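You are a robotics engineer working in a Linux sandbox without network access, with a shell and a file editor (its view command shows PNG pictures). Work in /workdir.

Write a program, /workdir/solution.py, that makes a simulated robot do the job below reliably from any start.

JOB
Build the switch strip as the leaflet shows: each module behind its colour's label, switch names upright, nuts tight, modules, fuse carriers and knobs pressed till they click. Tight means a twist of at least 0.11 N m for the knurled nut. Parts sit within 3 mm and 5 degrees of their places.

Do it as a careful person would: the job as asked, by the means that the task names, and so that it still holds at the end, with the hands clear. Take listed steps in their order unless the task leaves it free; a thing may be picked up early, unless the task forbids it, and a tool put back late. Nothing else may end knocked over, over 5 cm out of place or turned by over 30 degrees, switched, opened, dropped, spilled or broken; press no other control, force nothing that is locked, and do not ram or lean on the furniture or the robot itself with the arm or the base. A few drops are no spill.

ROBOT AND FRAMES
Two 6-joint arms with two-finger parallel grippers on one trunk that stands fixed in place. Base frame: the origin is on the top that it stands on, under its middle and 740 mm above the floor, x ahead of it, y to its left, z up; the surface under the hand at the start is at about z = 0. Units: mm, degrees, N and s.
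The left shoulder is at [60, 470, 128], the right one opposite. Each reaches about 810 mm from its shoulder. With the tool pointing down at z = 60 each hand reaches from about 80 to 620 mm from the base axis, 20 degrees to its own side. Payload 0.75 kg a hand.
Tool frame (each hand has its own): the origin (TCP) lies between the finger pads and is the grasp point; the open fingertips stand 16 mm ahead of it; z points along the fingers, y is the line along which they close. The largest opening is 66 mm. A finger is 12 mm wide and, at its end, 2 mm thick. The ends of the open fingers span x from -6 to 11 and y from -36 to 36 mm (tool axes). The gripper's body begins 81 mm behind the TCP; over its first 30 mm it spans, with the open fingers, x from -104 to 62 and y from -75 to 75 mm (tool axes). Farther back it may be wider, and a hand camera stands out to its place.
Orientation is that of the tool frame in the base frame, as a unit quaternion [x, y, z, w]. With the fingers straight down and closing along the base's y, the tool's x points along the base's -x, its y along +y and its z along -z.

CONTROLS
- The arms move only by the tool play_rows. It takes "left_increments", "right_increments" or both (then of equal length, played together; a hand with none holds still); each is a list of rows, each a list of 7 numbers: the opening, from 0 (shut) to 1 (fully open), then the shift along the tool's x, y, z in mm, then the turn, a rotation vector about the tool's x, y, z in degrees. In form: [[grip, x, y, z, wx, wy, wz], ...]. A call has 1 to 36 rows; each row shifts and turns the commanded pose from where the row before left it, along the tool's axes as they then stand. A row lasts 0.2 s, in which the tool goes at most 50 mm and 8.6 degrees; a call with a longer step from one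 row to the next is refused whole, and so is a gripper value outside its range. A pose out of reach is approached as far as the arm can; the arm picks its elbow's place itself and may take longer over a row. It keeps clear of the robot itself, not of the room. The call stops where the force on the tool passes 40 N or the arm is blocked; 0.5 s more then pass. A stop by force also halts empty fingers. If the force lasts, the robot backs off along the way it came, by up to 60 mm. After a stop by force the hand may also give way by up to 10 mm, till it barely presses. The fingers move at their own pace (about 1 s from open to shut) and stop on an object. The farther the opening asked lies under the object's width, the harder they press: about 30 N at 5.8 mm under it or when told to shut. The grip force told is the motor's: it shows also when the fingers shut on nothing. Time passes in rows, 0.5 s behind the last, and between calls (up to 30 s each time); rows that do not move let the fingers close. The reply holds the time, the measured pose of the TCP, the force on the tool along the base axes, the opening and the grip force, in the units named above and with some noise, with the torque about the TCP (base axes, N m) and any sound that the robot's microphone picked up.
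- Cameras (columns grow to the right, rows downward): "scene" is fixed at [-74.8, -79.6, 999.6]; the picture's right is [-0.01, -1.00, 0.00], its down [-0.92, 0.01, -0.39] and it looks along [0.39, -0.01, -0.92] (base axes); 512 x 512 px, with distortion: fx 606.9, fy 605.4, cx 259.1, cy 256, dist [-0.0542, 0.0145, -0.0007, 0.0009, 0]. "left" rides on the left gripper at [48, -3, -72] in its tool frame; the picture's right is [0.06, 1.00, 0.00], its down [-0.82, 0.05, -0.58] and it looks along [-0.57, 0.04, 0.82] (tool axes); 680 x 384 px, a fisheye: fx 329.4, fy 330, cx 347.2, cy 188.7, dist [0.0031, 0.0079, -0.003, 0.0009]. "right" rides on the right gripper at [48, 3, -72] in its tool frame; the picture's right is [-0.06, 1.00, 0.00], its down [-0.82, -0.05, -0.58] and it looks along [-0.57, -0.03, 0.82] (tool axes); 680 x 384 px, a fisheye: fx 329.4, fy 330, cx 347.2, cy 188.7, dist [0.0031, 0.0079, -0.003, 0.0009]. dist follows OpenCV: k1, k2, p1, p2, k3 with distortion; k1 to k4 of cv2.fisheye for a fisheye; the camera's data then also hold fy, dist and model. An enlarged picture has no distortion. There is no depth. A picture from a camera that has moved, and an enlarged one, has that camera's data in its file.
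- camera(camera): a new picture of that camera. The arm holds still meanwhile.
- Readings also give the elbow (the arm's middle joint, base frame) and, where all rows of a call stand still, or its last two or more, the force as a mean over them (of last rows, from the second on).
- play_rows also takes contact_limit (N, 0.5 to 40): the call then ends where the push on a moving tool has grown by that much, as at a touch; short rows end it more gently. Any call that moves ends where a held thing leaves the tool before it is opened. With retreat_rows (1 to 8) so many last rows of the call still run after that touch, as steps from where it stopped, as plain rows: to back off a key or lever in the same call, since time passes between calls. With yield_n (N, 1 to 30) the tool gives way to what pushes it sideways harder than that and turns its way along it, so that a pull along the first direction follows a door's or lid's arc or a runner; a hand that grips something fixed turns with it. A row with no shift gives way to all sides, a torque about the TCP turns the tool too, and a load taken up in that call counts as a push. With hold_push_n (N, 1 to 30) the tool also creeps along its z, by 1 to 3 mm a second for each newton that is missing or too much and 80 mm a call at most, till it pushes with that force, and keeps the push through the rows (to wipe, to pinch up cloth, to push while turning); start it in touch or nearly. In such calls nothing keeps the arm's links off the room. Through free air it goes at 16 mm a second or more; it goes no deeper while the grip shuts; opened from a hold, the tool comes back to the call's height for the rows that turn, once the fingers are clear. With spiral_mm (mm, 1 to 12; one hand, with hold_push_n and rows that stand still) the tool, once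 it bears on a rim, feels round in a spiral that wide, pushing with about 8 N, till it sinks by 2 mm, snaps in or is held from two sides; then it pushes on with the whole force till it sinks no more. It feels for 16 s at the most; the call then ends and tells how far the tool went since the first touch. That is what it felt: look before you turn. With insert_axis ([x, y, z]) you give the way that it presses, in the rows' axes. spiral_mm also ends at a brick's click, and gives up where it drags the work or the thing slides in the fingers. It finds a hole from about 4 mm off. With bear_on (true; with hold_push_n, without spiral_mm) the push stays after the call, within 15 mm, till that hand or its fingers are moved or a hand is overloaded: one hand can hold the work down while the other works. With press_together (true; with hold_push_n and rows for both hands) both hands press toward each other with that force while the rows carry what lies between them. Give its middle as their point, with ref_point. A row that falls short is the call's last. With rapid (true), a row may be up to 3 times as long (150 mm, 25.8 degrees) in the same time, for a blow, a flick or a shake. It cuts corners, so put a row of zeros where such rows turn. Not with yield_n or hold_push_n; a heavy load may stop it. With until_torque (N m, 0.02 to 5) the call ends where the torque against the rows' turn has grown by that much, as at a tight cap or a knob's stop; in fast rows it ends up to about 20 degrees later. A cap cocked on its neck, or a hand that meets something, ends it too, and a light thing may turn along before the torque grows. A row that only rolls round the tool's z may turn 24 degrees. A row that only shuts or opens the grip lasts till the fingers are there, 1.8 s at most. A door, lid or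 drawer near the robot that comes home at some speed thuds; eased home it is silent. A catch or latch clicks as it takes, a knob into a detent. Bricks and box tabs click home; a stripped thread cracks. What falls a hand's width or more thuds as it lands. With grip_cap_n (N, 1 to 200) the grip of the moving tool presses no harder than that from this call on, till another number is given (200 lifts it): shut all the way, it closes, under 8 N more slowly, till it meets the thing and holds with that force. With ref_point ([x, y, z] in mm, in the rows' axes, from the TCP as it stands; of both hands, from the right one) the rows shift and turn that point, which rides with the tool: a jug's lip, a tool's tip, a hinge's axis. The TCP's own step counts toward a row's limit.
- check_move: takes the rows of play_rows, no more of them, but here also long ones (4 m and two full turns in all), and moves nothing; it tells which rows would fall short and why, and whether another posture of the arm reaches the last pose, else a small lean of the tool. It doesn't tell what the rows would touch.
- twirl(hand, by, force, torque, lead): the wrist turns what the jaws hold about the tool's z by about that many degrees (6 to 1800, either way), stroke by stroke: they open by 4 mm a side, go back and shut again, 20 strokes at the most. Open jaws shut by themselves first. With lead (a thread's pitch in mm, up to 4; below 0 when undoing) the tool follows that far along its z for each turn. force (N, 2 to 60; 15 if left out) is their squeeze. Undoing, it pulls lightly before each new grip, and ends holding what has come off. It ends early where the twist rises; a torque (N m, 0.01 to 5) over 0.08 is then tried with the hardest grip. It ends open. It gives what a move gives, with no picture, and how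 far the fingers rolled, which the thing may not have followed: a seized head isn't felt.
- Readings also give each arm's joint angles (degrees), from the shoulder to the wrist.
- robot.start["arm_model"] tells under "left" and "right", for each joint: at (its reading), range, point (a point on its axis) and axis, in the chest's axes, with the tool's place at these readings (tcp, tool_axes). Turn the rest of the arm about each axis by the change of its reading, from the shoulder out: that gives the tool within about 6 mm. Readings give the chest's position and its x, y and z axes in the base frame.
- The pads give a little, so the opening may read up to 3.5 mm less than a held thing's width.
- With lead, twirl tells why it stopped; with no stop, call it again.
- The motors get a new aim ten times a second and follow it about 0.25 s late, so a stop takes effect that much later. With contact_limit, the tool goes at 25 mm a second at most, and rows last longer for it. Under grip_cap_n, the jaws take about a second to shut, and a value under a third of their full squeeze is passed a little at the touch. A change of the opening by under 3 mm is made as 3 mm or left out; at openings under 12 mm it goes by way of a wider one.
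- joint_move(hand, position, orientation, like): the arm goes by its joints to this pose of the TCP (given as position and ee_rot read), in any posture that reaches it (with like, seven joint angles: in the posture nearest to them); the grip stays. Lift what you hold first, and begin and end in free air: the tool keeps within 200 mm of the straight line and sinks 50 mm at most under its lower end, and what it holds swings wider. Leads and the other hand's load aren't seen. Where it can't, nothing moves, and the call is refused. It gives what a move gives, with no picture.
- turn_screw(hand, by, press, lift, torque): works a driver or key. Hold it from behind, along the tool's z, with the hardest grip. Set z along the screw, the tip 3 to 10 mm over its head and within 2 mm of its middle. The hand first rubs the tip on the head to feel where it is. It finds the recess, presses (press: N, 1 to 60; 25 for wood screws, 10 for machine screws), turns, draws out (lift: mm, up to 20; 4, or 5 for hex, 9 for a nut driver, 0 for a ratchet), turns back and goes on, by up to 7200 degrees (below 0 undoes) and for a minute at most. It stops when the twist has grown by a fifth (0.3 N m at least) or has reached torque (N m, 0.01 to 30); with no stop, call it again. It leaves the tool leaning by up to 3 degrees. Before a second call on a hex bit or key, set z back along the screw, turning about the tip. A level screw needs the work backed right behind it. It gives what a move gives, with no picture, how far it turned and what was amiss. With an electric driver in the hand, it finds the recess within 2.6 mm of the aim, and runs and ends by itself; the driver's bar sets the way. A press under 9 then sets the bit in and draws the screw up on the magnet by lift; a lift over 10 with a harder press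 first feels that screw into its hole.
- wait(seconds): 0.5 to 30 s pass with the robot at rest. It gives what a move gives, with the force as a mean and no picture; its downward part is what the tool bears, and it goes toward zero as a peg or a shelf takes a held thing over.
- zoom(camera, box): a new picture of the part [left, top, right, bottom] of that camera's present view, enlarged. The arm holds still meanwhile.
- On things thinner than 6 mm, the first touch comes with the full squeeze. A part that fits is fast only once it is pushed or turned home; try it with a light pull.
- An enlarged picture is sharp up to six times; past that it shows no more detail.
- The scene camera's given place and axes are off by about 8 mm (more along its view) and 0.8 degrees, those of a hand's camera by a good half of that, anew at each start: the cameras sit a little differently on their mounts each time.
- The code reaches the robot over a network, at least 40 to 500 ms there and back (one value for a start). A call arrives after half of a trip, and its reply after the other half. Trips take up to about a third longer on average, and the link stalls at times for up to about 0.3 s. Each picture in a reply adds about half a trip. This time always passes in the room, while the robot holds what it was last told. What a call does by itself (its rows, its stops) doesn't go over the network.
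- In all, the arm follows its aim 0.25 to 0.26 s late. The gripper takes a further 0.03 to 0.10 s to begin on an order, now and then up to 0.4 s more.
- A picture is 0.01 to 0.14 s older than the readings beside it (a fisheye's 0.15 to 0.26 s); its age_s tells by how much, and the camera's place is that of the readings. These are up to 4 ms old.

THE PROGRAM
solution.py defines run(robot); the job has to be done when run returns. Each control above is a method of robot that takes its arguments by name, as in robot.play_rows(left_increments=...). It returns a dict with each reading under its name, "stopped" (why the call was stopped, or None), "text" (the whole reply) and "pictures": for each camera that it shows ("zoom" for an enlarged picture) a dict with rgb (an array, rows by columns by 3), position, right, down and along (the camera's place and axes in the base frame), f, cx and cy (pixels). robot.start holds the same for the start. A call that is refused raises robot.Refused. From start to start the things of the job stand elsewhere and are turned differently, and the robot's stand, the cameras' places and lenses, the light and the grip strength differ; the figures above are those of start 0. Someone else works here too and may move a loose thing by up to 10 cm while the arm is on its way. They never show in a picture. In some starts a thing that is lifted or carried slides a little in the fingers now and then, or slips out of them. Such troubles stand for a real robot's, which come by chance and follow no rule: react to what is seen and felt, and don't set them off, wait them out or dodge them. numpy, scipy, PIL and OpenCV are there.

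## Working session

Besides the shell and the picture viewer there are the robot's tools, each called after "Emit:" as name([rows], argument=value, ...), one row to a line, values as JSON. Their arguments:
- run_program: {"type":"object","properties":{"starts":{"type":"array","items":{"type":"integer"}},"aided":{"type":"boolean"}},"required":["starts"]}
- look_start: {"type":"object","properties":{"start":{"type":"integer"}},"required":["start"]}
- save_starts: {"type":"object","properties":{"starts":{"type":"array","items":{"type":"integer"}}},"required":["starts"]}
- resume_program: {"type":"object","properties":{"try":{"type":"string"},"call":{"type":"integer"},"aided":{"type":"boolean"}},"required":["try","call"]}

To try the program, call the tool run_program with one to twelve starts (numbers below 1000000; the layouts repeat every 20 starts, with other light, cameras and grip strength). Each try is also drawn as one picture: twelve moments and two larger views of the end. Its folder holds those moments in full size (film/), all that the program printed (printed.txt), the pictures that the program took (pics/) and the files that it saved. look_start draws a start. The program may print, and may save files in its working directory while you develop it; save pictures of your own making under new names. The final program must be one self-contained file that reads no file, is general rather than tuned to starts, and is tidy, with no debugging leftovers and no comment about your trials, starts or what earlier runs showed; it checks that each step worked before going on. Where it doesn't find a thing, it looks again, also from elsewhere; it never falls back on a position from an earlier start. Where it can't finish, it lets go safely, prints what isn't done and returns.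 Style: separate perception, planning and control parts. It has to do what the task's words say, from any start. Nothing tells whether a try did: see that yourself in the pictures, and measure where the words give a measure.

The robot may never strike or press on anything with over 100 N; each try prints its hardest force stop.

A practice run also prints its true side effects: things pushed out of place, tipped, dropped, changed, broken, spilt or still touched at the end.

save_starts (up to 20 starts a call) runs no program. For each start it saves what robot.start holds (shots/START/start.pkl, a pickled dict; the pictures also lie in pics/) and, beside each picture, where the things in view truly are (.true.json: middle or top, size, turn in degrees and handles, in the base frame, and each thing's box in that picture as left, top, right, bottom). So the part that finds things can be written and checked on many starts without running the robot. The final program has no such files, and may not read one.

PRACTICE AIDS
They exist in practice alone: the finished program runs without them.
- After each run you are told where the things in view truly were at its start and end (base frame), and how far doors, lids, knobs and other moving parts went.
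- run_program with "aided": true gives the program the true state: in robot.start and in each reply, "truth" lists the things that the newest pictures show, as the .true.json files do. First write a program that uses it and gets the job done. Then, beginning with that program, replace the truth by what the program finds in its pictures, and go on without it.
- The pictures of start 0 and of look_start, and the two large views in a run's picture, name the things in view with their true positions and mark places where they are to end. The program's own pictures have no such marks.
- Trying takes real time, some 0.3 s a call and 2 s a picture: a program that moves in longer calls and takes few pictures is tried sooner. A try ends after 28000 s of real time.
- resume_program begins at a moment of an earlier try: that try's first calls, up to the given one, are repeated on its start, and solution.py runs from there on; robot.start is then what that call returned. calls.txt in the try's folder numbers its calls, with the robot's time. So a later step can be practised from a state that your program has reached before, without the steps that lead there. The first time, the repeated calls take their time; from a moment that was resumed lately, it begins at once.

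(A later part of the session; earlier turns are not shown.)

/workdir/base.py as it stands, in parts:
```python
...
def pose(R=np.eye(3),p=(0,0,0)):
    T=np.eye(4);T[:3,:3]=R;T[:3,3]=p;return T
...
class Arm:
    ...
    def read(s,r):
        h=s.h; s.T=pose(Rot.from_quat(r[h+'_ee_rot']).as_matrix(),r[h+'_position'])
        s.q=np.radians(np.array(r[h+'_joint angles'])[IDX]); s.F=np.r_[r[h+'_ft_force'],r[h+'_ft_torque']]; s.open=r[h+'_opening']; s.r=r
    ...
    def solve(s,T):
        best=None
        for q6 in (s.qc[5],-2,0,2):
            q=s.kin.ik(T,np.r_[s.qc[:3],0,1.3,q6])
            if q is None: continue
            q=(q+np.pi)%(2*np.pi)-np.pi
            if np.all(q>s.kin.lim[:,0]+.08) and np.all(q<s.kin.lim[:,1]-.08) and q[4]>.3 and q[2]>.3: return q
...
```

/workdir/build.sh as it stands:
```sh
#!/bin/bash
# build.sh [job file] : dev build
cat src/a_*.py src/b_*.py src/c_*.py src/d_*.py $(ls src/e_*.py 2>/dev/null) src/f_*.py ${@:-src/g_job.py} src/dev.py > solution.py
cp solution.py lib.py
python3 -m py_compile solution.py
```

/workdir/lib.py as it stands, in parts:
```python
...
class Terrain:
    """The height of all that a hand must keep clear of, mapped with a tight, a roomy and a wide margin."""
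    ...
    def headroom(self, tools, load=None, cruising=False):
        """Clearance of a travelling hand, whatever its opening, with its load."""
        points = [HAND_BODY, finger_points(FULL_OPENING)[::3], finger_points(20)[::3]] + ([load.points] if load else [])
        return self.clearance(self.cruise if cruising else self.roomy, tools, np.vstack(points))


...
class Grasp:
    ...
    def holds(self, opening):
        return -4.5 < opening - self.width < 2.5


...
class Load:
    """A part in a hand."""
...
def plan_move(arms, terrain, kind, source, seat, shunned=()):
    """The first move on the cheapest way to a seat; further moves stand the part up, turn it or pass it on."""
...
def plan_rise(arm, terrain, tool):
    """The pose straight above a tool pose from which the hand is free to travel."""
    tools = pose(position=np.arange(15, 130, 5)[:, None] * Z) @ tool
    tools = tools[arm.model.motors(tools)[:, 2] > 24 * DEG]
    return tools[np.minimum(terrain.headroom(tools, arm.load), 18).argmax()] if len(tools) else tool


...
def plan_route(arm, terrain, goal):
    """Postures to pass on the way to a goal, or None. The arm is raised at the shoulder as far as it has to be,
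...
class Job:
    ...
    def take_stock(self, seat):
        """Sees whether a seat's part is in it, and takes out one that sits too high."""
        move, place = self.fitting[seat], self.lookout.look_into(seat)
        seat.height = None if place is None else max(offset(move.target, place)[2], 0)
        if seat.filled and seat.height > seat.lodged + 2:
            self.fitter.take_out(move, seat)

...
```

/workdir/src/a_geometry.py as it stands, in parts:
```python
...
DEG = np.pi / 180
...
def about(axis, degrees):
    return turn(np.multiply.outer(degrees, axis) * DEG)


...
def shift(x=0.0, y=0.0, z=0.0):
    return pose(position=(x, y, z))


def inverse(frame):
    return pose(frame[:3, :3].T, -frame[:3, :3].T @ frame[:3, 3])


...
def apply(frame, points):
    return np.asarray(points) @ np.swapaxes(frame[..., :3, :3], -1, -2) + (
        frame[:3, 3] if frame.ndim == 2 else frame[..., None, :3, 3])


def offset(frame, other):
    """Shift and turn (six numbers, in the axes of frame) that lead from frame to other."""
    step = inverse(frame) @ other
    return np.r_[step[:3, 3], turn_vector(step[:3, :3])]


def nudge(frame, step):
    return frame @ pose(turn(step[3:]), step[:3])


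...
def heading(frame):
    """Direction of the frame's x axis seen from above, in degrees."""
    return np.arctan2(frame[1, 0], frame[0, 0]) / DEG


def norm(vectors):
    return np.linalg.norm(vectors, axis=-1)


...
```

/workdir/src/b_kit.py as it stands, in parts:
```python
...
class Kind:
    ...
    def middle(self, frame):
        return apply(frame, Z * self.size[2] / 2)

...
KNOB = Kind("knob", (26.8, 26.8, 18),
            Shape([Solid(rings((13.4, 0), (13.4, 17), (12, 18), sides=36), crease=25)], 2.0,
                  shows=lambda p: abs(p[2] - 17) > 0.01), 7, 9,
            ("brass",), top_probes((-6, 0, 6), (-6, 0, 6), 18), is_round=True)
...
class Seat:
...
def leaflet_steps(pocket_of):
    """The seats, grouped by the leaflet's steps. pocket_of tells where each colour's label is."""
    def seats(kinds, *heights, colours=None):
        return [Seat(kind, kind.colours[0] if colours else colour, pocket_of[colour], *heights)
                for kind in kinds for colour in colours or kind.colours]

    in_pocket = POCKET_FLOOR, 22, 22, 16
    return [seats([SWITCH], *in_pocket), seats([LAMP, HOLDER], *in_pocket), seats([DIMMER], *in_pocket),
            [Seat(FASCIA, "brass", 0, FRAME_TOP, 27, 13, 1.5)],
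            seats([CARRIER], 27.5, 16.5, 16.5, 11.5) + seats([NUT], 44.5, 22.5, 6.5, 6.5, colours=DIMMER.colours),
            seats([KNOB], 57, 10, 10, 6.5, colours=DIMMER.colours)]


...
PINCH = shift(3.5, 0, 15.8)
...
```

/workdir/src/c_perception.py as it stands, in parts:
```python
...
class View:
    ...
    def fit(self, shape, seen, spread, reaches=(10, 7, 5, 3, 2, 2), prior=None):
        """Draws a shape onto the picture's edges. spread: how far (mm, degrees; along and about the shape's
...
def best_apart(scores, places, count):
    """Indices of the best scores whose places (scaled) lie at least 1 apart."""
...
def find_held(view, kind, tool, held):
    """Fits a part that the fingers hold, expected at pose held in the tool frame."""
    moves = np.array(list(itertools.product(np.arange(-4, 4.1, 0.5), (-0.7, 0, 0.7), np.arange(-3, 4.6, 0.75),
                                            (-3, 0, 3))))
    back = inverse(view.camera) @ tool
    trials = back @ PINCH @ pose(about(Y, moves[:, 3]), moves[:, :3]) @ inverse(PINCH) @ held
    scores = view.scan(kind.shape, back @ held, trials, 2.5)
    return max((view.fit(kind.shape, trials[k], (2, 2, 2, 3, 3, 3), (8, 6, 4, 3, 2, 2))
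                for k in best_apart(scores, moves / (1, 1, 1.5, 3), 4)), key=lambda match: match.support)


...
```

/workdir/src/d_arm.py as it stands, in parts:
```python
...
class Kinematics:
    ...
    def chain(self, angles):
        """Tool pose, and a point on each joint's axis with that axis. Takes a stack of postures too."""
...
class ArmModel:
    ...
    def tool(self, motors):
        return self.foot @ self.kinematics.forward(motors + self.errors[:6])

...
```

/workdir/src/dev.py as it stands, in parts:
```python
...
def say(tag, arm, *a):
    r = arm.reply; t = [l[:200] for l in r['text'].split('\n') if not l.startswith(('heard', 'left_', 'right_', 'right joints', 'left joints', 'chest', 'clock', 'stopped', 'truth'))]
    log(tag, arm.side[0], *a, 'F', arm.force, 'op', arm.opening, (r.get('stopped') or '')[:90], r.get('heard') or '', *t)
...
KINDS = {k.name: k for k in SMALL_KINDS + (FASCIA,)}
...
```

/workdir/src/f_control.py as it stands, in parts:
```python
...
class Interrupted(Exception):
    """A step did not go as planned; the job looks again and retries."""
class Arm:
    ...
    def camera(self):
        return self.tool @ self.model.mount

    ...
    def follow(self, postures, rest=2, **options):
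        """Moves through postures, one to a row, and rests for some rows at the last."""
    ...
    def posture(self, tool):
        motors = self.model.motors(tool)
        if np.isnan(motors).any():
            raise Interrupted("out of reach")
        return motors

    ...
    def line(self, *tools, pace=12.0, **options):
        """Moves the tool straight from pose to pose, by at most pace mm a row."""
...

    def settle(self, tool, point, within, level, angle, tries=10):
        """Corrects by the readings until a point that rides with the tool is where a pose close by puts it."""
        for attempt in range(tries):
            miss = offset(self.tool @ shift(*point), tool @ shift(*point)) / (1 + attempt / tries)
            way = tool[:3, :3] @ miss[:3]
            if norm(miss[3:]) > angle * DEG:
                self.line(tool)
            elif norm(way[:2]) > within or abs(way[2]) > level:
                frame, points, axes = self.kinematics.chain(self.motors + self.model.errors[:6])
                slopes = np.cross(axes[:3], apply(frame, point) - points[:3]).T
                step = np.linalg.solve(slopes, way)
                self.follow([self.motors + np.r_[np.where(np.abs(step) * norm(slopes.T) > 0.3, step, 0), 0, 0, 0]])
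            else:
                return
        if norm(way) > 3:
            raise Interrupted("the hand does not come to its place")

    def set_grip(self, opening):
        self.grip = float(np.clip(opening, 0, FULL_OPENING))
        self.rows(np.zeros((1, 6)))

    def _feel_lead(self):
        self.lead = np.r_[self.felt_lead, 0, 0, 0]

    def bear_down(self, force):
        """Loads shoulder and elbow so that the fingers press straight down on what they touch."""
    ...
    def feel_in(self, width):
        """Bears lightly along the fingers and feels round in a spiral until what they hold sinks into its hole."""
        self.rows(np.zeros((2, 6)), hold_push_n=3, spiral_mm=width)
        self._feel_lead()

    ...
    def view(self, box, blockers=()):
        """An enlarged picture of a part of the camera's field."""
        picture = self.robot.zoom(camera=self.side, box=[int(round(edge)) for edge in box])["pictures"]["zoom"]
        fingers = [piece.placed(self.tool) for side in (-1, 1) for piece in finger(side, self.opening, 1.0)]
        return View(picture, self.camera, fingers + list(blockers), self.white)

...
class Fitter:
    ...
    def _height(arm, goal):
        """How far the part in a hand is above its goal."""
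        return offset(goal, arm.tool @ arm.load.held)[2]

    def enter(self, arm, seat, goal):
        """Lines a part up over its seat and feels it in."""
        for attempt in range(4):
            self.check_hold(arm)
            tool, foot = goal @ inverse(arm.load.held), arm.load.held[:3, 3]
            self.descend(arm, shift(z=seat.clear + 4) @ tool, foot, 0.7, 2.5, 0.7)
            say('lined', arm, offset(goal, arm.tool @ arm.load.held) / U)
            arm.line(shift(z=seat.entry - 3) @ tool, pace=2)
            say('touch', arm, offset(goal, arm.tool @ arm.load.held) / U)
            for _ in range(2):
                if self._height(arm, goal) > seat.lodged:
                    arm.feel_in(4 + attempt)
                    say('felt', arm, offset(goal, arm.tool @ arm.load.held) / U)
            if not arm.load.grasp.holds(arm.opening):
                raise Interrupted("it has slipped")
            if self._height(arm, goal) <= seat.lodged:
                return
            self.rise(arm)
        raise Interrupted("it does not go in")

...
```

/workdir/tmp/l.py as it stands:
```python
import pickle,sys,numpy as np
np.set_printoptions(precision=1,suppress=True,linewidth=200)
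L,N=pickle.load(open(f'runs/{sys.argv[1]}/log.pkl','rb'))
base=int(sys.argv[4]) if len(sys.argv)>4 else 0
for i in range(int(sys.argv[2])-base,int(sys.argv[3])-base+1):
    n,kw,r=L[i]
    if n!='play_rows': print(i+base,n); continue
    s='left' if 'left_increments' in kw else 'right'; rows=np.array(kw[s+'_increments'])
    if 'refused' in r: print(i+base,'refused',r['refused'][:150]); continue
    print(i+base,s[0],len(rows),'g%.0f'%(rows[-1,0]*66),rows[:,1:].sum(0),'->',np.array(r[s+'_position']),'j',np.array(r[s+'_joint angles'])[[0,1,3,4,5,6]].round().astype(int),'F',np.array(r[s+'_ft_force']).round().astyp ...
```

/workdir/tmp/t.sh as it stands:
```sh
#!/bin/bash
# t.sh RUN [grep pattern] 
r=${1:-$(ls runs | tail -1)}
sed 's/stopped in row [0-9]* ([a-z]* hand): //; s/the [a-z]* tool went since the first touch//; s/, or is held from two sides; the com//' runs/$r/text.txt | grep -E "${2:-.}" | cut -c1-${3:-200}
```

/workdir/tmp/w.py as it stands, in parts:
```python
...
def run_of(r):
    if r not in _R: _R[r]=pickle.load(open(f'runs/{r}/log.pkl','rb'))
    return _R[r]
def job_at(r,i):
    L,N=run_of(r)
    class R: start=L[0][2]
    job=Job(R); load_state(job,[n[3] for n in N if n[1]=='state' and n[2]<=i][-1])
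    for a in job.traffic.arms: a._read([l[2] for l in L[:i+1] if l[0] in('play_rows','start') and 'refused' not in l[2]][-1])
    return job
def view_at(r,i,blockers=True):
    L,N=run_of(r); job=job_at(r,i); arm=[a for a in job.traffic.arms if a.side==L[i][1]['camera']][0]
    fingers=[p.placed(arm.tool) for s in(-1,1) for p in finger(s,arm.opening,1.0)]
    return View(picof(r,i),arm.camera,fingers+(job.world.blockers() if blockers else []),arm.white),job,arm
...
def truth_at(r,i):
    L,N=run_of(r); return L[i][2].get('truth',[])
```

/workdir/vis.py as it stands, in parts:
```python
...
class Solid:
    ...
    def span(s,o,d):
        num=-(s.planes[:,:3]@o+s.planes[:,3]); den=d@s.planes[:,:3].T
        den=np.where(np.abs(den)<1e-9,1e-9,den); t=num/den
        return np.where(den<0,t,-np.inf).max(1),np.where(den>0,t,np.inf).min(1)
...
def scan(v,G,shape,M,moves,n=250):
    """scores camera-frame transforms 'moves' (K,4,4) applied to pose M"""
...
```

View /workdir/runs/034_start12/film.png

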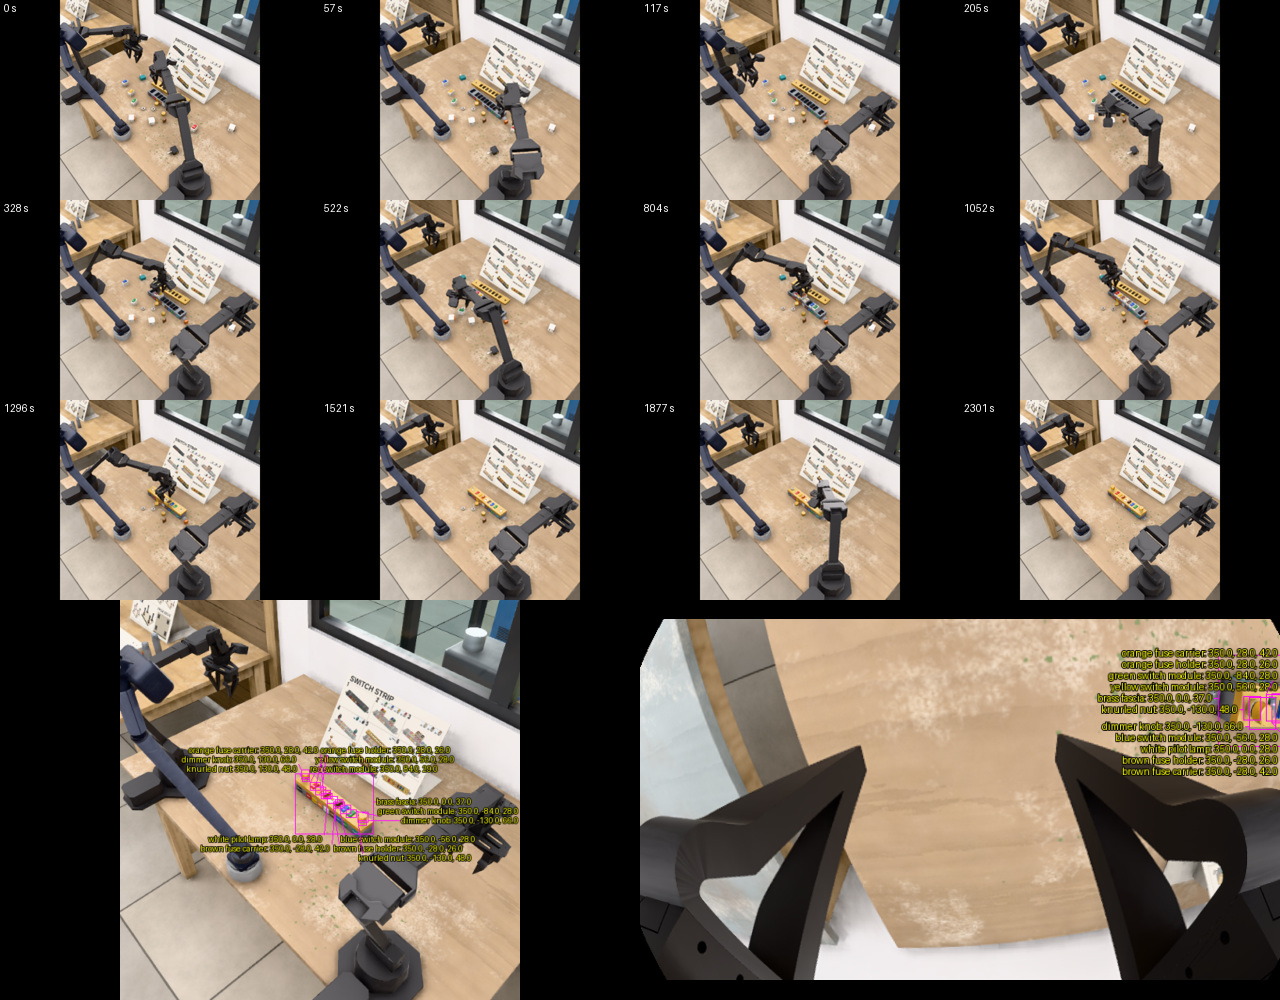

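```bash
cd /workdir && for r in 029_start1 029_start2 030_start{4,5,6,7,8,9} 033_start{3,9} 034_start{10,11,13,14}; do echo "## $r"; tmp/t.sh $r . 130 | awk '/== brass fascia.* fit/{p=1} /checkpoint/{p=0} p' | grep -E 'lined|touch|felt' | cut -c6-90; done; python3 tmp/l.py 034_start12 505 518 | cut -c1-150
```

```text
## 029_start1
lined r [-0.1 -0.1 29.3 -0.1 -0.1  0.1] F [0.1 1.4 1.9] op 55.8  
touch r [ 0.6  0.2  8.8 -0.2 -0.2  0. ] F [0.4 1.3 1.6] op 55.8  
felt r [ 2.5  0.1 -0.5 -0.6  0.5 -2. ] F [-0.9  2.   4.8] op 55.8   : [-0.1, -2.6, -4
## 029_start2
lined r [-0.2 -0.4 30.2 -0.1 -0.   0.4] F [ 2.   2.5 -4.1] op 55.8  
touch r [-0.2 -0.3  8.2 -0.2 -0.2  0.1] F [0.3 1.1 1.8] op 55.8  
felt r [-0.4 -0.1  0.7 -0.4 -0.8 -0.3] F [-0.8 -1.5  4.8] op 55.8 it sank and bears a
## 030_start4
lined r [ 0.6  0.  29.2 -0.  -0.1 -0.2] F [ 0.   1.6 -5.4] op 55.8  
touch r [ 1.  -0.5  6.6 -0.1 -0.2  0.1] F [0.9 1.  2.1] op 55.8  
felt r [ 0.  -0.2  0.4 -0.3  0.3  1.5] F [-2.3  0.9  5. ] op 55.8   : [0.1, 0.3, -0.9
## 030_start5
lined r [ 0.5  0.2 30.1 -0.  -0.3 -0.2] F [ 0.4 -1.3 -5.5] op 55.8  
touch r [-0.7 -1.2  9.4 -0.1 -0.1  0.3] F [0.2 1.6 2.6] op 55.8  
felt r [-0.5  0.7  3.5 -0.9 -1.2 -0. ] F [-0.9 -1.3  4.8] op 55.8 it sank and bears a
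felt r [-0.3  0.2  0.2 -0.1 -1.4 -0.3] F [-0.5 -2.4  4.6] op 55.8 it sank and bears a
## 030_start6
lined r [ 0.   0.4 29.3  0.2  0.2 -0.2] F [-0.8 -0.2 -5.7] op 55.7  
touch r [ 0.3 -0.3  7.9  0.6  0.3 -0. ] F [-0.7  1.   1.7] op 55.7  
felt r [ 0.9  0.6 -0.   0.2  0.7 -0.3] F [-0.1 -0.5  4.8] op 55.7   : [-1.1, 0.6, -3.
## 030_start7
lined r [ 0.5  0.3 30.  -0.1 -0.1 -0. ] F [ 1.6  1.7 -4.8] op 55.6  
touch r [ 0.1 -1.   7.7 -0.1 -0.4 -0. ] F [1.1 1.  1.7] op 55.6  
felt r [ 0.5  0.2  0.7 -0.4 -0.6  0.2] F [-0.2  1.3  4.6] op 55.6 it sank and bears a
## 030_start8
lined r [ 0.5  0.2 29.2 -0.3 -0.  -0.3] F [ 1.8  0.7 -5. ] op 55.5  
touch r [ 0.5 -0.3  8.2 -0.1 -0.1 -0.2] F [1.4 1.  2.2] op 55.5  
felt r [ 0.8  0.3  0.2 -0.8  0.6  0.3] F [-0.4  1.1  4.9] op 55.7   : [0.9, -0.8, -4.
## 030_start9
lined r [ 0.2 -0.4 28.7 -0.1  0.1 -0.2] F [ 2.   4.1 -5.4] op 55.8  
touch r [-0.2  0.6  8.1 -0.2 -0.1 -0.1] F [0.1 1.8 4.6] op 55.8  
felt r [0.6 0.1 4.6 0.  0.4 0.1] F [0.1 3.5 4.8] op 55.8 it sank and bears again  : [
felt r [-0.9 -0.2  0.5  0.1  1.5 -0.1] F [0.3 0.9 4.6] op 55.8   : [-0.2, 0.0, -3.4]
## 033_start3
lined r [ 0.5 -0.6 29.2 -0.2 -0.4 -0.2] F [0.2 1.7 1.9] op 55.6  
touch r [-0.5 -0.   7.5 -0.1 -0.3 -0.1] F [0.5 2.2 1.7] op 55.6  
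felt r [-0.6  0.2  0.9 -1.  -0.2  0.3] F [2.7 4.9 2.6] op 55.6 it sank and bears agai
## 033_start9
lined r [-0.5 -0.6 29.3 -0.   0.  -0.2] F [ 3.5  4.2 -4. ] op 55.8  
touch r [ 0.3 -0.1  8.7 -0.1  0.   0.3] F [0.2 1.5 1.7] op 55.8  
felt r [-0.3 -0.   0.8 -0.6 -0.7  0.1] F [1.  2.7 3.2] op 55.8 it sank and bears agai
## 034_start10
lined r [-0.1  0.3 29.9  0.1  0.  -0.4] F [ 2.   4.3 -4.3] op 55.5  
touch r [ 0.  -0.2  8.5 -0.   0.1  0.1] F [0.1 1.6 1.9] op 55.5  
felt r [ 0.1 -0.3  0.4  0.2  0.7 -0.1] F [1.1 2.  1.6] op 55.5 it sank and bears agai
## 034_start11
lined r [ 0.4 -0.5 28.3  0.  -0.3  0. ] F [-0.1 -1.4 -6. ] op 55.6  
touch r [ 0.5 -1.1  6.7 -0.1 -0.5 -0.2] F [0.6 1.3 2.3] op 55.6  
felt r [ 0.8 -0.1 -0.2 -0.3 -0.  -1.5] F [-1.3  1.4  4.7] op 55.6   : [0.5, -0.9, -2.
## 034_start13
lined r [ 0.8 -0.7 27.6 -0.3 -0.1 -0.4] F [ 3.   3.1 -4.6] op 55.6  
touch r [ 0.8 -0.5  6.4 -0.4 -0.5  0.2] F [0.7 0.6 1.3] op 55.6  
felt r [-2.5  0.1 -0.6 -0.3  0.1  2.8] F [-1.3  0.9  4.5] op 56.0   : [0.4, 2.7, -2.0
## 034_start14
lined r [ 0.2  0.6 30.6  0.1  0.2  0.1] F [0.6 1.7 2.2] op 55.7  
touch r [ 0.3 -0.1  7.7 -0.  -0.1 -0.1] F [0.7 1.9 2.2] op 55.7  
felt r [-0.9  0.5  0.1  0.9 -1.7 -1.2] F [0.1 0.7 4.9] op 55.7   : [0.1, -1.4, -0.9]
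505 l 18 g0 [ 59.2  98.8 -49.   -1.7  -1.2   4.9] -> [350.1   5.8 100.5] j [ 58  44  46  -1  91 148] F [-11  16  -6] op 55.8  
506 zoom
507 l 5 g0 [-4.6 -2.4 21.  -0.1 -0.1  0.3] -> [351.4   7.2  78.8] j [ 58  44  50  -1  87 147] F [ 4 -6  2] op 55.8  
508 l 4 g0 [ 0.4 -0.5 -8.6  0.7  1.1  0. ] -> [351.1   7.7  76.1] j [ 58  44  50  -1  87 147] F [  9 -13  -3] op 55.8  
509 l 3 g0 [ 0.7 -0.8 -0.2  0.1  0.3 -0. ] -> [351.    7.5  76.2] j [ 58  44  51  -1  86 147] F [  8 -14  -1] op 55.8  
510 l 3 g0 [ 1.2 -0.8 -1.4  0.2  0.3 -0. ] -> [350.8   7.1  76.2] j [ 58  44  51   0  86 147] F [ 5 -8 -4] op 55.8  
511 l 3 g0 [-0.1 -0.6 -0.7  0.1  0.1 -0.1] -> [351.4   7.4  76.2] j [ 58  44  51   0  86 147] F [ 2 -5 -5] op 55.8  
512 l 3 g0 [-0.4  0.3  1.6 -0.1 -0.2  0. ] -> [352.    7.5  76.1] j [ 58  44  51   0  86 147] F [ 4 -8 -4] op 55.8  
513 l 3 g0 [ 2.6  4.2  0.1 -0.  -0.   0.5] -> [352.7   7.9  76.1] j [ 58  44  51  -1  86 147] F [ 1  0 -5] op 55.8  
514 l 3 g0 [ 0.6  1.   0.3 -0.  -0.   0.1] -> [351.6   6.3  76. ] j [ 58  44  51   0  86 147] F [  9 -14  -3] op 55.8  
515 l 3 g0 [-2.5  1.6  4.5 -0.4 -0.7  0. ] -> [350.2   8.3  73.4] j [ 58  44  52   0  86 147] F [ 12 -18  -1] op 55.8  
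516 l 3 g0 [-1.  -5.3 -2.4  0.3  0.4 -0.5] -> [349.9   7.9  74.2] j [ 58  44  51   0  86 147] F [  6 -10  -2] op 55.8  
517 l 3 g0 [ 0.2 -1.  -0.6  0.1  0.1 -0.1] -> [350.7   8.4  74.1] j [ 58  44  51   0  86 147] F [-3  3 -6] op 55.8  
518 l 3 g0 [-0.5  0.3  0.9 -0.1 -0.1  0. ] -> [351.    7.9  74.1] j [ 58  44  51   0  86 147] F [ 6 -9 -3] op 55.8  
```

```bash
cd /workdir && cat > tmp/h1.py <<'E'
import sys,re,numpy as np
for r in sys.argv[1:]:
    T=open(f'runs/{r}/text.txt').read().split('\n'); cur=''
    for k,l in enumerate(T):
        if ' == ' in l: cur=l[8:50]
        m=re.match(r' *(\d+) held (\S+) \[(.*)\]',l)
        if m:
            v=np.array(m[3].split(),float)
            if np.abs(v[:3]).max()>2.5 or np.abs(v[3:5]).max()>3 or float(m[2])<0.6: print(r,l,'|',cur,'|',T[k+1][5:75])
E
python3 tmp/h1.py 029_start{1,2,3} 030_start{4,5,6,7,8,9} 033_start{3,9,10,11} 034_start{10,11,12,13,14}
```

```text
029_start1  192 held 0.74 [ 0.2  0.  -4.2  0.2 -0.4 -0. ] | blue switch at +56 mm fit 0.0 r [179.8  43 | name held 2.41
029_start1  312 held 0.82 [ 0.6  0.  -3.   0.1  0.6 -0.1] | white pilot lamp at +0 mm fit 0.0 r [ 361. | lined r [-0.2  0.3 25.6 -0.1  0.1  0.1] F [-7.2 -8.2 -1. ] op 39.0  
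029_start1  634 held 0.97 [ 1.6 -0.1 -0.2 -0.4 -5.3 -0.1] | brown fuse carrier at +28 mm stage 4.1 r [ | down r [-0.1 -1.3  0.5 -0.2 -0.  -0.1] F [ 1.5 -6.2  3.8] op 21.8  
029_start2  461 held 0.82 [-0.   0.2 -2.6  0.   0.3  0.4] | black dimmer at -130 mm fit 0.0 l [181.1 - | lined l [-0.8 -0.1 25.  -0.4  0.1  0.4] F [-0.  -0.6 -4.6] op 39.0  
029_start2  608 held 0.88 [-0.6  0.1 -2.7  0.2 -1.3 -0.7] | orange fuse carrier at -28 mm fit 0.0 r [  | lined r [ 0.8 -0.2 20.  -0.  -0.1 -0.1] F [ 8.1 10.3 -0.7] op 21.8  
030_start4  273 held 0.95 [-0.1 -0.2 -3.3 -0.2  4.7 -0.2] | orange fuse holder at -28 mm stage 5.2 l [ | down l [ 0.4 -1.5 -0.3  0.1 -0.3 -0.1] F [-2.1  3.1  4.5] op 39.3  
030_start4  875 held 0.88 [ 0.5 -0.1 -4.5 -0.2 -0.6  0. ] | brass knob at +130 mm fit 1.0 r [ 248.2 -1 | lined r [ 0.3 -0.4 14.2  0.3  0.1 -0.2] F [0.7 0.  2.8] op 25.7  
030_start5  621 held 0.84 [ 3.1  0.2  0.5  0.1 -2.4 -0.5] | orange fuse carrier at -28 mm stage 7.2 r  | down r [ 1.2 -1.   1.3  0.2 -0.5 -0.3] F [0.8 1.1 3.4] op 21.8  
030_start6  614 held 0.87 [ 0.9 -0.1  0.8 -0.5 -4.8  0.1] | brown fuse carrier at +28 mm fit 0.0 r [ 1 | lined r [ 0.1  0.1 21.3 -0.  -0.1  0.2] F [-5.  -7.  -0.6] op 21.8  
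030_start7  276 held 0.88 [ 0.1 -0.  -2.7  0.1  1.8 -0. ] | orange fuse holder at -28 mm fit 0.0 r [22 | lined r [ 0.1 -0.  25.1 -0.3 -0.  -0.1] F [0.7 1.2 3.1] op 39.2  
030_start7  374 held 0.88 [-0.5 -0.3 -3.3 -0.1 -0.3 -0.1] | black dimmer at -130 mm stage 3.9 r [ 148. | down r [ 0.8  0.4  0.7  0.1 -0.2  0.3] F [-0.4  1.4  7.4] op 38.8  
030_start7  443 held 0.75 [ 0.6  0.3 -4.8  0.2 -0.8 -0.2] | teal dimmer at +130 mm fit 0.0 r [179.8  4 | lined r [-0.3  0.6 26.6  0.2  0.   0.2] F [-0.   0.1 -4. ] op 38.8  
030_start7  477 held 0.81 [-0.2  0.1 -4.   0.6 -0.1  0.1] | brass fascia at +0 mm stage 3.7 l [405.8   | down l [ 0.3 -0.5  0.7 -0.2  0.1 -0.1] F [0.5 0.1 2.5] op 55.6  
030_start7  531 held 0.83 [-3.4 -0.4 -1.3 -0.3 -5.3 -0.7] | orange fuse carrier at -28 mm stage 4.2 r  | down r [-0.   0.5 -0.6  0.2 -0.2  0.1] F [-0.3  1.9  3. ] op 22.0  
030_start7  843 held 0.88 [ 0.1 -1.5 -2.9 -0.7  0.2  0. ] | brass knob at +130 mm fit 0.0 r [ 156.1 -1 | lined r [-0.3  0.5 12.8 -0.  -0.1 -0.2] F [ 1.6 -0.4  2.9] op 25.5  
030_start8   65 held 0.86 [ 0.2 -2.4 -1.7 -3.3 -0.1 -0. ] | red switch at -84 mm stage 3.7 r [ 234.7 - | down r [-0.8 -0.8  0.1 -0.2  0.3 -0.1] F [ 2.1 -0.6  6.4] op 22.8  
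033_start9  520 held 0.83 [-3.  -0.1 -1.6  0.6 -6.6 -0.2] | orange fuse carrier at -28 mm stage 4.1 r  | down r [ 0.  -0.2  0.3 -0.1 -0.   0.2] F [-1.2 -0.5  5.2] op 22.1  
033_start10  198 held 0.74 [-1.5 -0.7 -4.3 -1.3 -0.2  0.4] | blue switch at +56 mm fit 0.0 r [181.1  41 | lined r [ 0.3  0.6 25.8 -0.2 -0.3 -0.1] F [ 0.8 -0.2  2.8] op 38.8  
033_start10  382 held 0.65 [ 1.3  0.9 -7.2  1.3 -5.2  0.9] | brown fuse holder at +28 mm stage 3.0 l [1 | down l [-1.2 -1.9  3.3 -0.4  0.4 -0.2] F [0.4 0.1 4.8] op 39.1  
033_start11  242 held 0.62 [ 4.  -0.2  1.3 -0.4 -4.1 -0.2] | green switch at +84 mm stage 4.1 l [235.   | down l [ 0.6 -1.7  0.8 -0.4 -0.2 -0.2] F [-0.3  5.4  3.1] op 38.9  
034_start10  373 held 0.79 [-2.3  0.  -5.5  0.2  3.8  0.4] | black dimmer at -130 mm fit 3.4 r [ 249.2  | lined r [-0.9 -0.1 23.5  0.2  0.2  0.3] F [-1.  -0.9 -4.8] op 38.8  
034_start10  403 held 0.72 [ 0.8  0.  -4.2 -0.   1.7  0.4] | teal dimmer at +130 mm stage 3.4 l [330.6  | down l [-0.  -1.   0.3 -0.1 -0.1 -0.1] F [-0.3 -2.7  7.3] op 38.8  
034_start10  470 held 0.84 [-1.6  0.1 -0.1  0.2  4.3  0.4] | orange fuse carrier at -28 mm stage 7.3 r  | down r [-0.6 -0.8  0.4 -0.2  0.1  0.2] F [-0.6 -0.6  7.2] op 21.7  
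034_start11  498 held 0.79 [-1.7  0.1 -6.5  0.1  1.7 -0.1] | teal dimmer at +130 mm stage 3.5 l [366.5  | down l [ 0.7 -1.  -0.4  0.  -0.1 -0.5] F [-0.7 -2.5  6. ] op 38.9  
034_start12  149 held 0.78 [ 0.2 -1.8 -4.4 -0.7 -0.3  0.5] | blue switch at +56 mm stage 3.7 l [271.2 3 | down l [ 0.8 -0.9  0.8  0.1 -0.  -0.2] F [-0.  -1.2  9.6] op 22.8  
034_start12  170 held 0.75 [ 0.5 -0.1 -3.4 -0.1 -0.3 -0.4] | blue switch at +56 mm fit 0.0 r [179.1  46 | lined r [ 0.3  0.5 26.4 -0.1 -0.1 -0.3] F [-0.9 -0.5 -3.6] op 38.8  
034_start12  221 held 0.67 [-0.4 -0.  -2.9 -0.4  1.5 -0.4] | green switch at +84 mm fit 0.0 r [182.1  4 | lined r [-0.7  0.3 26.6  0.3 -0.3 -0.1] F [-6.1 -8.6 -0.8] op 38.8  
034_start12  456 held 0.74 [-0.9 -0.2 -1.4 -0.3  3.5  0.5] | teal dimmer at +130 mm stage 4.7 l [403.   | down l [ 0.8  0.6  0.8  0.3 -0.4 -0. ] F [-3.6  3.8  2.8] op 38.8  
034_start12  550 held 0.39 [-0.9 -0.2 -1.4 -1.1  4.  -0. ] | brass fascia at +0 mm fit 1.1 l [448.3 108 | lined l [ 2.1  0.2 26.9  0.3 -0.5  0.1] F [ 6.1 -7.2 -2.9] op 55.8  
034_start12  567 held 0.87 [-0.5 -0.  -1.9 -0.6  4.4  0.5] | brass fascia at +0 mm fit 1.1 l [448.3 108 | lined l [ 1.4  0.8 27.4  0.2 -0.6  0.3] F [ 5.6 -8.3 -2.5] op 55.8  
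034_start13  382 held 0.78 [ 1.8 -0.4 -0.7 -0.4 -3.9 -0.2] | black dimmer at -130 mm stage 3.6 r [ 230. | down r [-0.6 -1.   0.7 -0.1  0.4 -0.1] F [1.3 1.1 9.3] op 38.8  
034_start13  524 held 0.90 [-1.6 -0.2 -0.3 -0.8  3.9 -0.5] | orange fuse carrier at -28 mm stage 4.2 r  | down r [-0.2 -0.3 -0.  -0.1  0.1  0.5] F [-0.  1.  5.] op 21.7  
034_start13  621 held 0.86 [-0.8  0.   2.6 -0.2  2.   0. ] | steel nut at -130 mm fit 0.1 l [210.6 -39. | lined l [ 0.  -0.3 25.7  0.2  0.2  0.1] F [0.3 1.1 2.2] op 21.3  
034_start14  351 held 0.91 [-0.6  0.5 -3.3  1.1  0.3  0.1] | brown fuse holder at +28 mm fit 0.0 r [ 43 | lined r [-0.7 -0.1 25.4  0.1  0.3 -0.1] F [0.8 3.1 2.6] op 39.1  
034_start14  530 held 0.83 [-2.2  0.3 -2.3 -0.5 -5.7  0.3] | orange fuse carrier at -28 mm stage 4.2 r  | down r [-0.6 -0.5 -0.4 -0.1  0.  -0.3] F [-1.   1.5  3.2] op 21.9  
034_start14  549 held 0.90 [-1.2 -0.1 -2.9  0.  -0.8  0. ] | orange fuse carrier at -28 mm fit 0.0 r [  | lined r [-0.6 -0.1 19.3 -0.1 -0.   0.3] F [-0.1  1.8  1.6] op 21.9  
034_start14  609 held 0.77 [ 0.6 -0.2 -2.7 -0.8 -2.4  0.1] | steel nut at -130 mm stage 4.4 r [ 336.7 - | down r [-1.  -0.1 -0.2  0.1  0.1  0.1] F [0.8 2.4 3.1] op 21.5  
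```

```bash
cd /workdir && python3 - <<'E'
from tmp.ed import *
span(P,'''    moves = np.array(list(itertools.product(np.arange(-4, 4.1, 0.5)''','''    back = inverse(view.camera) @ tool
''','''    moves = np.array(list(itertools.product(np.arange(-6, 6.1, 0.5), (-0.7, 0, 0.7), np.arange(-3, 9.1, 0.75),
                                            np.arange(-6, 6.1, 2))))
''')
sub(P,"moves / (1, 1, 1.5, 3), 4))","moves / (1, 1, 1.5, 3), 6))")
sub(K,'FRAME_TOP, 27, 13, 1.5)','FRAME_TOP, 29, 13, 2)')
sub(G,"seat.height > seat.lodged + 2:","seat.height > seat.lodged + 1.5:")
span(C,'''            for _ in range(2):
                if self._height(arm, goal) > seat.lodged:''','''            if not arm.load.grasp.holds(arm.opening):
                raise Interrupted("it has slipped")''','''            heights = [self._height(arm, goal)]
            while heights[-1] > seat.lodged and (len(heights) < 3 or heights[-1] < heights[-2] - 0.7):
                arm.feel_in(4 + attempt)
                say('felt', arm, offset(goal, arm.tool @ arm.load.held) / U)
                heights.append(self._height(arm, goal))
''')
sub(C,'''            if self._height(arm, goal) <= seat.lodged:
                return''','''            if heights[-1] <= seat.lodged:
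                return''')
span(C,'''    def settle(self''','''    def set_grip(''','''    def settle(self, tool, point, within, level, angle, tries=10):
        """Corrects by the readings until a point that rides with the tool is where a pose close by puts it."""
        owed = np.zeros(3)
        for attempt in range(tries):
            miss = offset(self.tool @ shift(*point), tool @ shift(*point)) / (1 + attempt / tries)
            way = tool[:3, :3] @ miss[:3]
            if norm(miss[3:]) > angle * DEG:
                self.line(tool)
            elif norm(way[:2]) > within or abs(way[2]) > level:
                before = self.motors
                frame, points, axes = self.kinematics.chain(before + self.model.errors[:6])
                slopes = np.cross(axes[:3], apply(frame, point) - points[:3])
                step = np.linalg.solve(slopes.T, way)
                step = np.where(np.abs(step) * norm(slopes) > 0.3, step, 0)
                # A joint that a load kept from stirring at the last try is asked for that much more.
                step += np.where(owed * step > 0, owed, 0)
                self.follow([before + np.r_[step, 0, 0, 0]])
                stuck = (np.abs(self.motors - before)[:3] < 0.2 * np.abs(step)) & (abs(way[2]) > level)
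                owed = np.where(stuck, np.clip(step, -0.4 * DEG, 0.4 * DEG), 0)
            else:
                return
        if norm(way[:2]) > 3 or abs(way[2]) > level + 2:
            raise Interrupted("the hand does not come to its place")

''')
E
./build.sh; cat > tmp/h2.py <<'E'
from tmp.w import *
t0=time.time(); n=0
for r in sys.argv[1:]:
    L,N=run_of(r); T={int(l.split()[0]):l for l in open(f'runs/{r}/text.txt') if ' held ' in l and '!!!' not in l and 'stroke' not in l}
    for x in N:
        if x[1]=='held':
            v,job,arm=view_at(r,x[0],False); k=KINDS[x[2]]; l=T[x[0]]; d=np.array(l[l.index('[')+1:l.index(']')].split(),float)*U
            held=inverse(arm.tool)@x[4]@inverse(nudge(np.eye(4),d))
            m=find_held(v,k,arm.tool,held); e=offset(x[4],v.camera@m.seen)/U; n+=1
            if np.abs(e[:5]).max()>0.5: print(r,l.strip(),k.name,'%.2f'%m.support,e)
print(n,time.time()-t0)
E
python3 -m tmp.h2 034_start{10,11,12,13,14}; cat > tmp/p7.py <<'E'
from tmp.w import *
r='034_start11'; job=job_at(r,804); w=job.world; arm=job.traffic.arms[0]
th=min(w.things,key=lambda t:norm(t.middle[:2]-(305.8,-151.2))); seat=w.seats[14]
m=plan_move(job.traffic.arms,Terrain(w,th),KNOB,th.readings[0].pose,w.strip@seat.place); print(m.arm.side,m.cost,m.target[:3,3])
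w.things.remove(th); arm.load=Load(KNOB,m.grasp,inverse(m.grasp.tool),th.readings[0]); ter=Terrain(w)
goal=arm.posture(plan_rise(arm,ter,m.target@m.grasp.tool)); print(arm.motors/DEG,goal/DEG,ter.headroom(arm.model.tool(np.array([arm.motors,goal])),arm.load),w.leaflet[:3,3],heading(w.leaflet))
print(plan_route(arm,ter,goal))
E
python3 -m tmp.p7
```

```text
034_start10 470 held 0.84 [-1.6  0.1 -0.1  0.2  4.3  0.4] fuse carrier 0.83 [ -2.1  -0.2  -1.8   0.1 -10.2  -0.2]
034_start10 542 held 0.84 [-0.9  0.1 -1.3 -0.6  1.7 -0.5] nut 0.84 [-0.4  0.2 -0.5  1.   1.7  0.4]
034_start11 207 held 0.73 [ 1.1 -0.6  1.7 -1.6 -1.  -0.1] switch 0.66 [ 0.3  0.8 -2.5  1.8  0.5  0.3]
034_start11 720 held 0.81 [-0.2 -0.  -0.  -0.1  2.4  0.9] nut 0.83 [ 0.1 -0.2  0.5 -0.7 -4.4 -1.1]
034_start11 869 held 0.91 [ 1.3 -0.1 -1.8 -0.3 -0.2  0. ] knob 0.90 [-0.3  0.   0.8  0.  -0.3 -0. ]
034_start12 149 held 0.78 [ 0.2 -1.8 -4.4 -0.7 -0.3  0.5] switch 0.74 [-0.3  1.4 -0.9  2.3  0.5  0.4]
034_start12 221 held 0.67 [-0.4 -0.  -2.9 -0.4  1.5 -0.4] switch 0.68 [-0.1  0.1  0.4  1.1 -0.7  0.3]
034_start12 550 held 0.39 [-0.9 -0.2 -1.4 -1.1  4.  -0. ] fascia 0.88 [-0.1  0.4 -0.9  2.   4.2  1.8]
034_start13 240 held 0.87 [ 0.3  0.   0.   0.1  0.5 -0. ] pilot lamp 0.84 [-0.3  0.1 -0.3  0.2  2.4  0.5]
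034_start13 382 held 0.78 [ 1.8 -0.4 -0.7 -0.4 -3.9 -0.2] dimmer 0.72 [ 0.4 -0.2 -0.1 -0.2 -0.7 -0. ]
034_start14 512 held 0.88 [-2.  -0.  -1.7  0.2 -0.9 -0.7] fuse carrier 0.91 [ 3.7  0.3  1.   0.  -7.9  0.3]
134 44.55151319503784
right 3.466914813529168 [270.   0.   0.]
[  53.7   16.7  104.    -3.4   61.8 -131. ] [66.6 38.2 68.9 -3.5 75.6 36.6] [20.9 20. ] [568.5  16.9  -0. ] -90.52700169419329
None
```

```bash
cd /workdir && cat > tmp/h3.py <<'E'
from tmp.w import *
out=[]
moves = np.array(list(itertools.product(np.arange(-6, 6.1, 0.5), (-0.7, 0, 0.7), np.arange(-3, 9.1, 0.75), np.arange(-6, 6.1, 2))))
for r in sys.argv[1:]:
    L,N=run_of(r); T={int(l.split()[0]):l for l in open(f'runs/{r}/text.txt') if ' held ' in l and '!!!' not in l and 'stroke' not in l}
    for x in N:
        if x[1]=='held':
            v,job,arm=view_at(r,x[0],False); k=KINDS[x[2]]; l=T[x[0]]; d=np.array(l[l.index('[')+1:l.index(']')].split(),float)*U
            held=inverse(arm.tool)@x[4]@inverse(nudge(np.eye(4),d))
            t=min(truth_at(r,x[0]),key=lambda t:norm(np.array(t['centre'])-k.middle(x[4])),default=None)
            if t is None or norm(np.array(t['centre'])-k.middle(x[4]))>25: continue
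            back=inverse(v.camera)@arm.tool
            trials = back @ PINCH @ pose(about(Y, moves[:, 3]), moves[:, :3]) @ inverse(PINCH) @ held
            sc=v.scan(k.shape,back@held,trials,2.5); res=[]
            for pen in (0,0.01):
                s2=sc-pen*norm(moves/(1,1,2,1))
                res.append([(v.camera@m.seen,m.support,m.count) for m in [v.fit(k.shape,trials[j],(2,2,2,3,3,3),(8,6,4,3,2,2)) for j in best_apart(s2,moves/(1,1,1.5,3),6)]])
            out.append((r,x[0],k.name,arm.tool,held,x[4],t,res))
pickle.dump(out,open('tmp/h3.pkl','wb'))
E
python3 -m tmp.h3 034_start{10,11,12,13,14}; cat > tmp/h4.py <<'E'
from tmp.w import *
O=pickle.load(open('tmp/h3.pkl','rb')); print(len(O),O[0][6])
tilt=lambda p:np.degrees(np.arccos(np.clip(p[2,2],-1,1)))
rows=[]
for r,i,kn,tool,held,old,t,res in O:
    def dev(p): return offset(PINCH,inverse(tool)@p@inverse(held)@PINCH)/U
    picks=[old,max(res[0],key=lambda m:m[1])[0]]+[max(res[1],key=lambda m:m[1]-w*norm(dev(m[0])/(1,.5,2,.5,1,.5)))[0] for w in (0,.005,.015)]
    e=[tilt(p)-t['tilt'] for p in picks]; rows.append(e)
    if np.abs(e).max()>2: print(r,i,kn,'true',t['tilt'],'nominal %.1f'%tilt(tool@held),np.round(e,1))
print(np.sqrt(np.mean(np.square(rows),0)).round(2).tolist())
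E
python3 -m tmp.h4
```

```text
134 {'name': 'red switch module', 'centre': [298.0, -18.0, 62.0], 'size': [24.0, 40.0, 41.0], 'yaw': -90.0, 'tilt': 1, 'foot_top_z': [41.0, 83.0]}
034_start10 470 fuse carrier true 1 nominal 0.5 [ 3.8  4.4  4.1 -0.1 -0.1]
034_start10 542 nut true 1 nominal 0.5 [1.  2.4 0.8 0.8 0.8]
034_start10 656 nut true 0 nominal 0.7 [2.1 2.1 2.1 2.1 2.1]
034_start11 720 nut true 1 nominal 0.8 [1.  1.9 2.  2.  1.3]
034_start12 550 fascia true 10 nominal 1.7 [-4.9 -0.4 -4.5 -4.5 -4.5]
034_start12 763 nut true 0 nominal 0.4 [2.1 2.2 2.6 2.6 2.1]
034_start13 240 pilot lamp true 0 nominal 0.2 [0.3 2.7 0.1 0.1 0.1]
034_start13 382 dimmer true 1 nominal 0.7 [ 2.4  3.1 -0.5 -0.5 -0.5]
034_start13 524 fuse carrier true 1 nominal 0.1 [3.  3.1 3.1 2.4 2.4]
034_start14 512 fuse carrier true 90 nominal 88.7 [-0.4  7.5  7.5 -0.4 -0.4]
034_start14 530 fuse carrier true 1 nominal 0.2 [4.9 5.  4.5 4.5 4.5]
034_start14 626 nut true 0 nominal 0.3 [2.1 2.2 2.  2.  1.9]
034_start14 716 nut true 0 nominal 0.6 [2.1 2.1 2.  2.  2. ]
[1.03, 1.22, 1.2, 0.94, 0.9]
```

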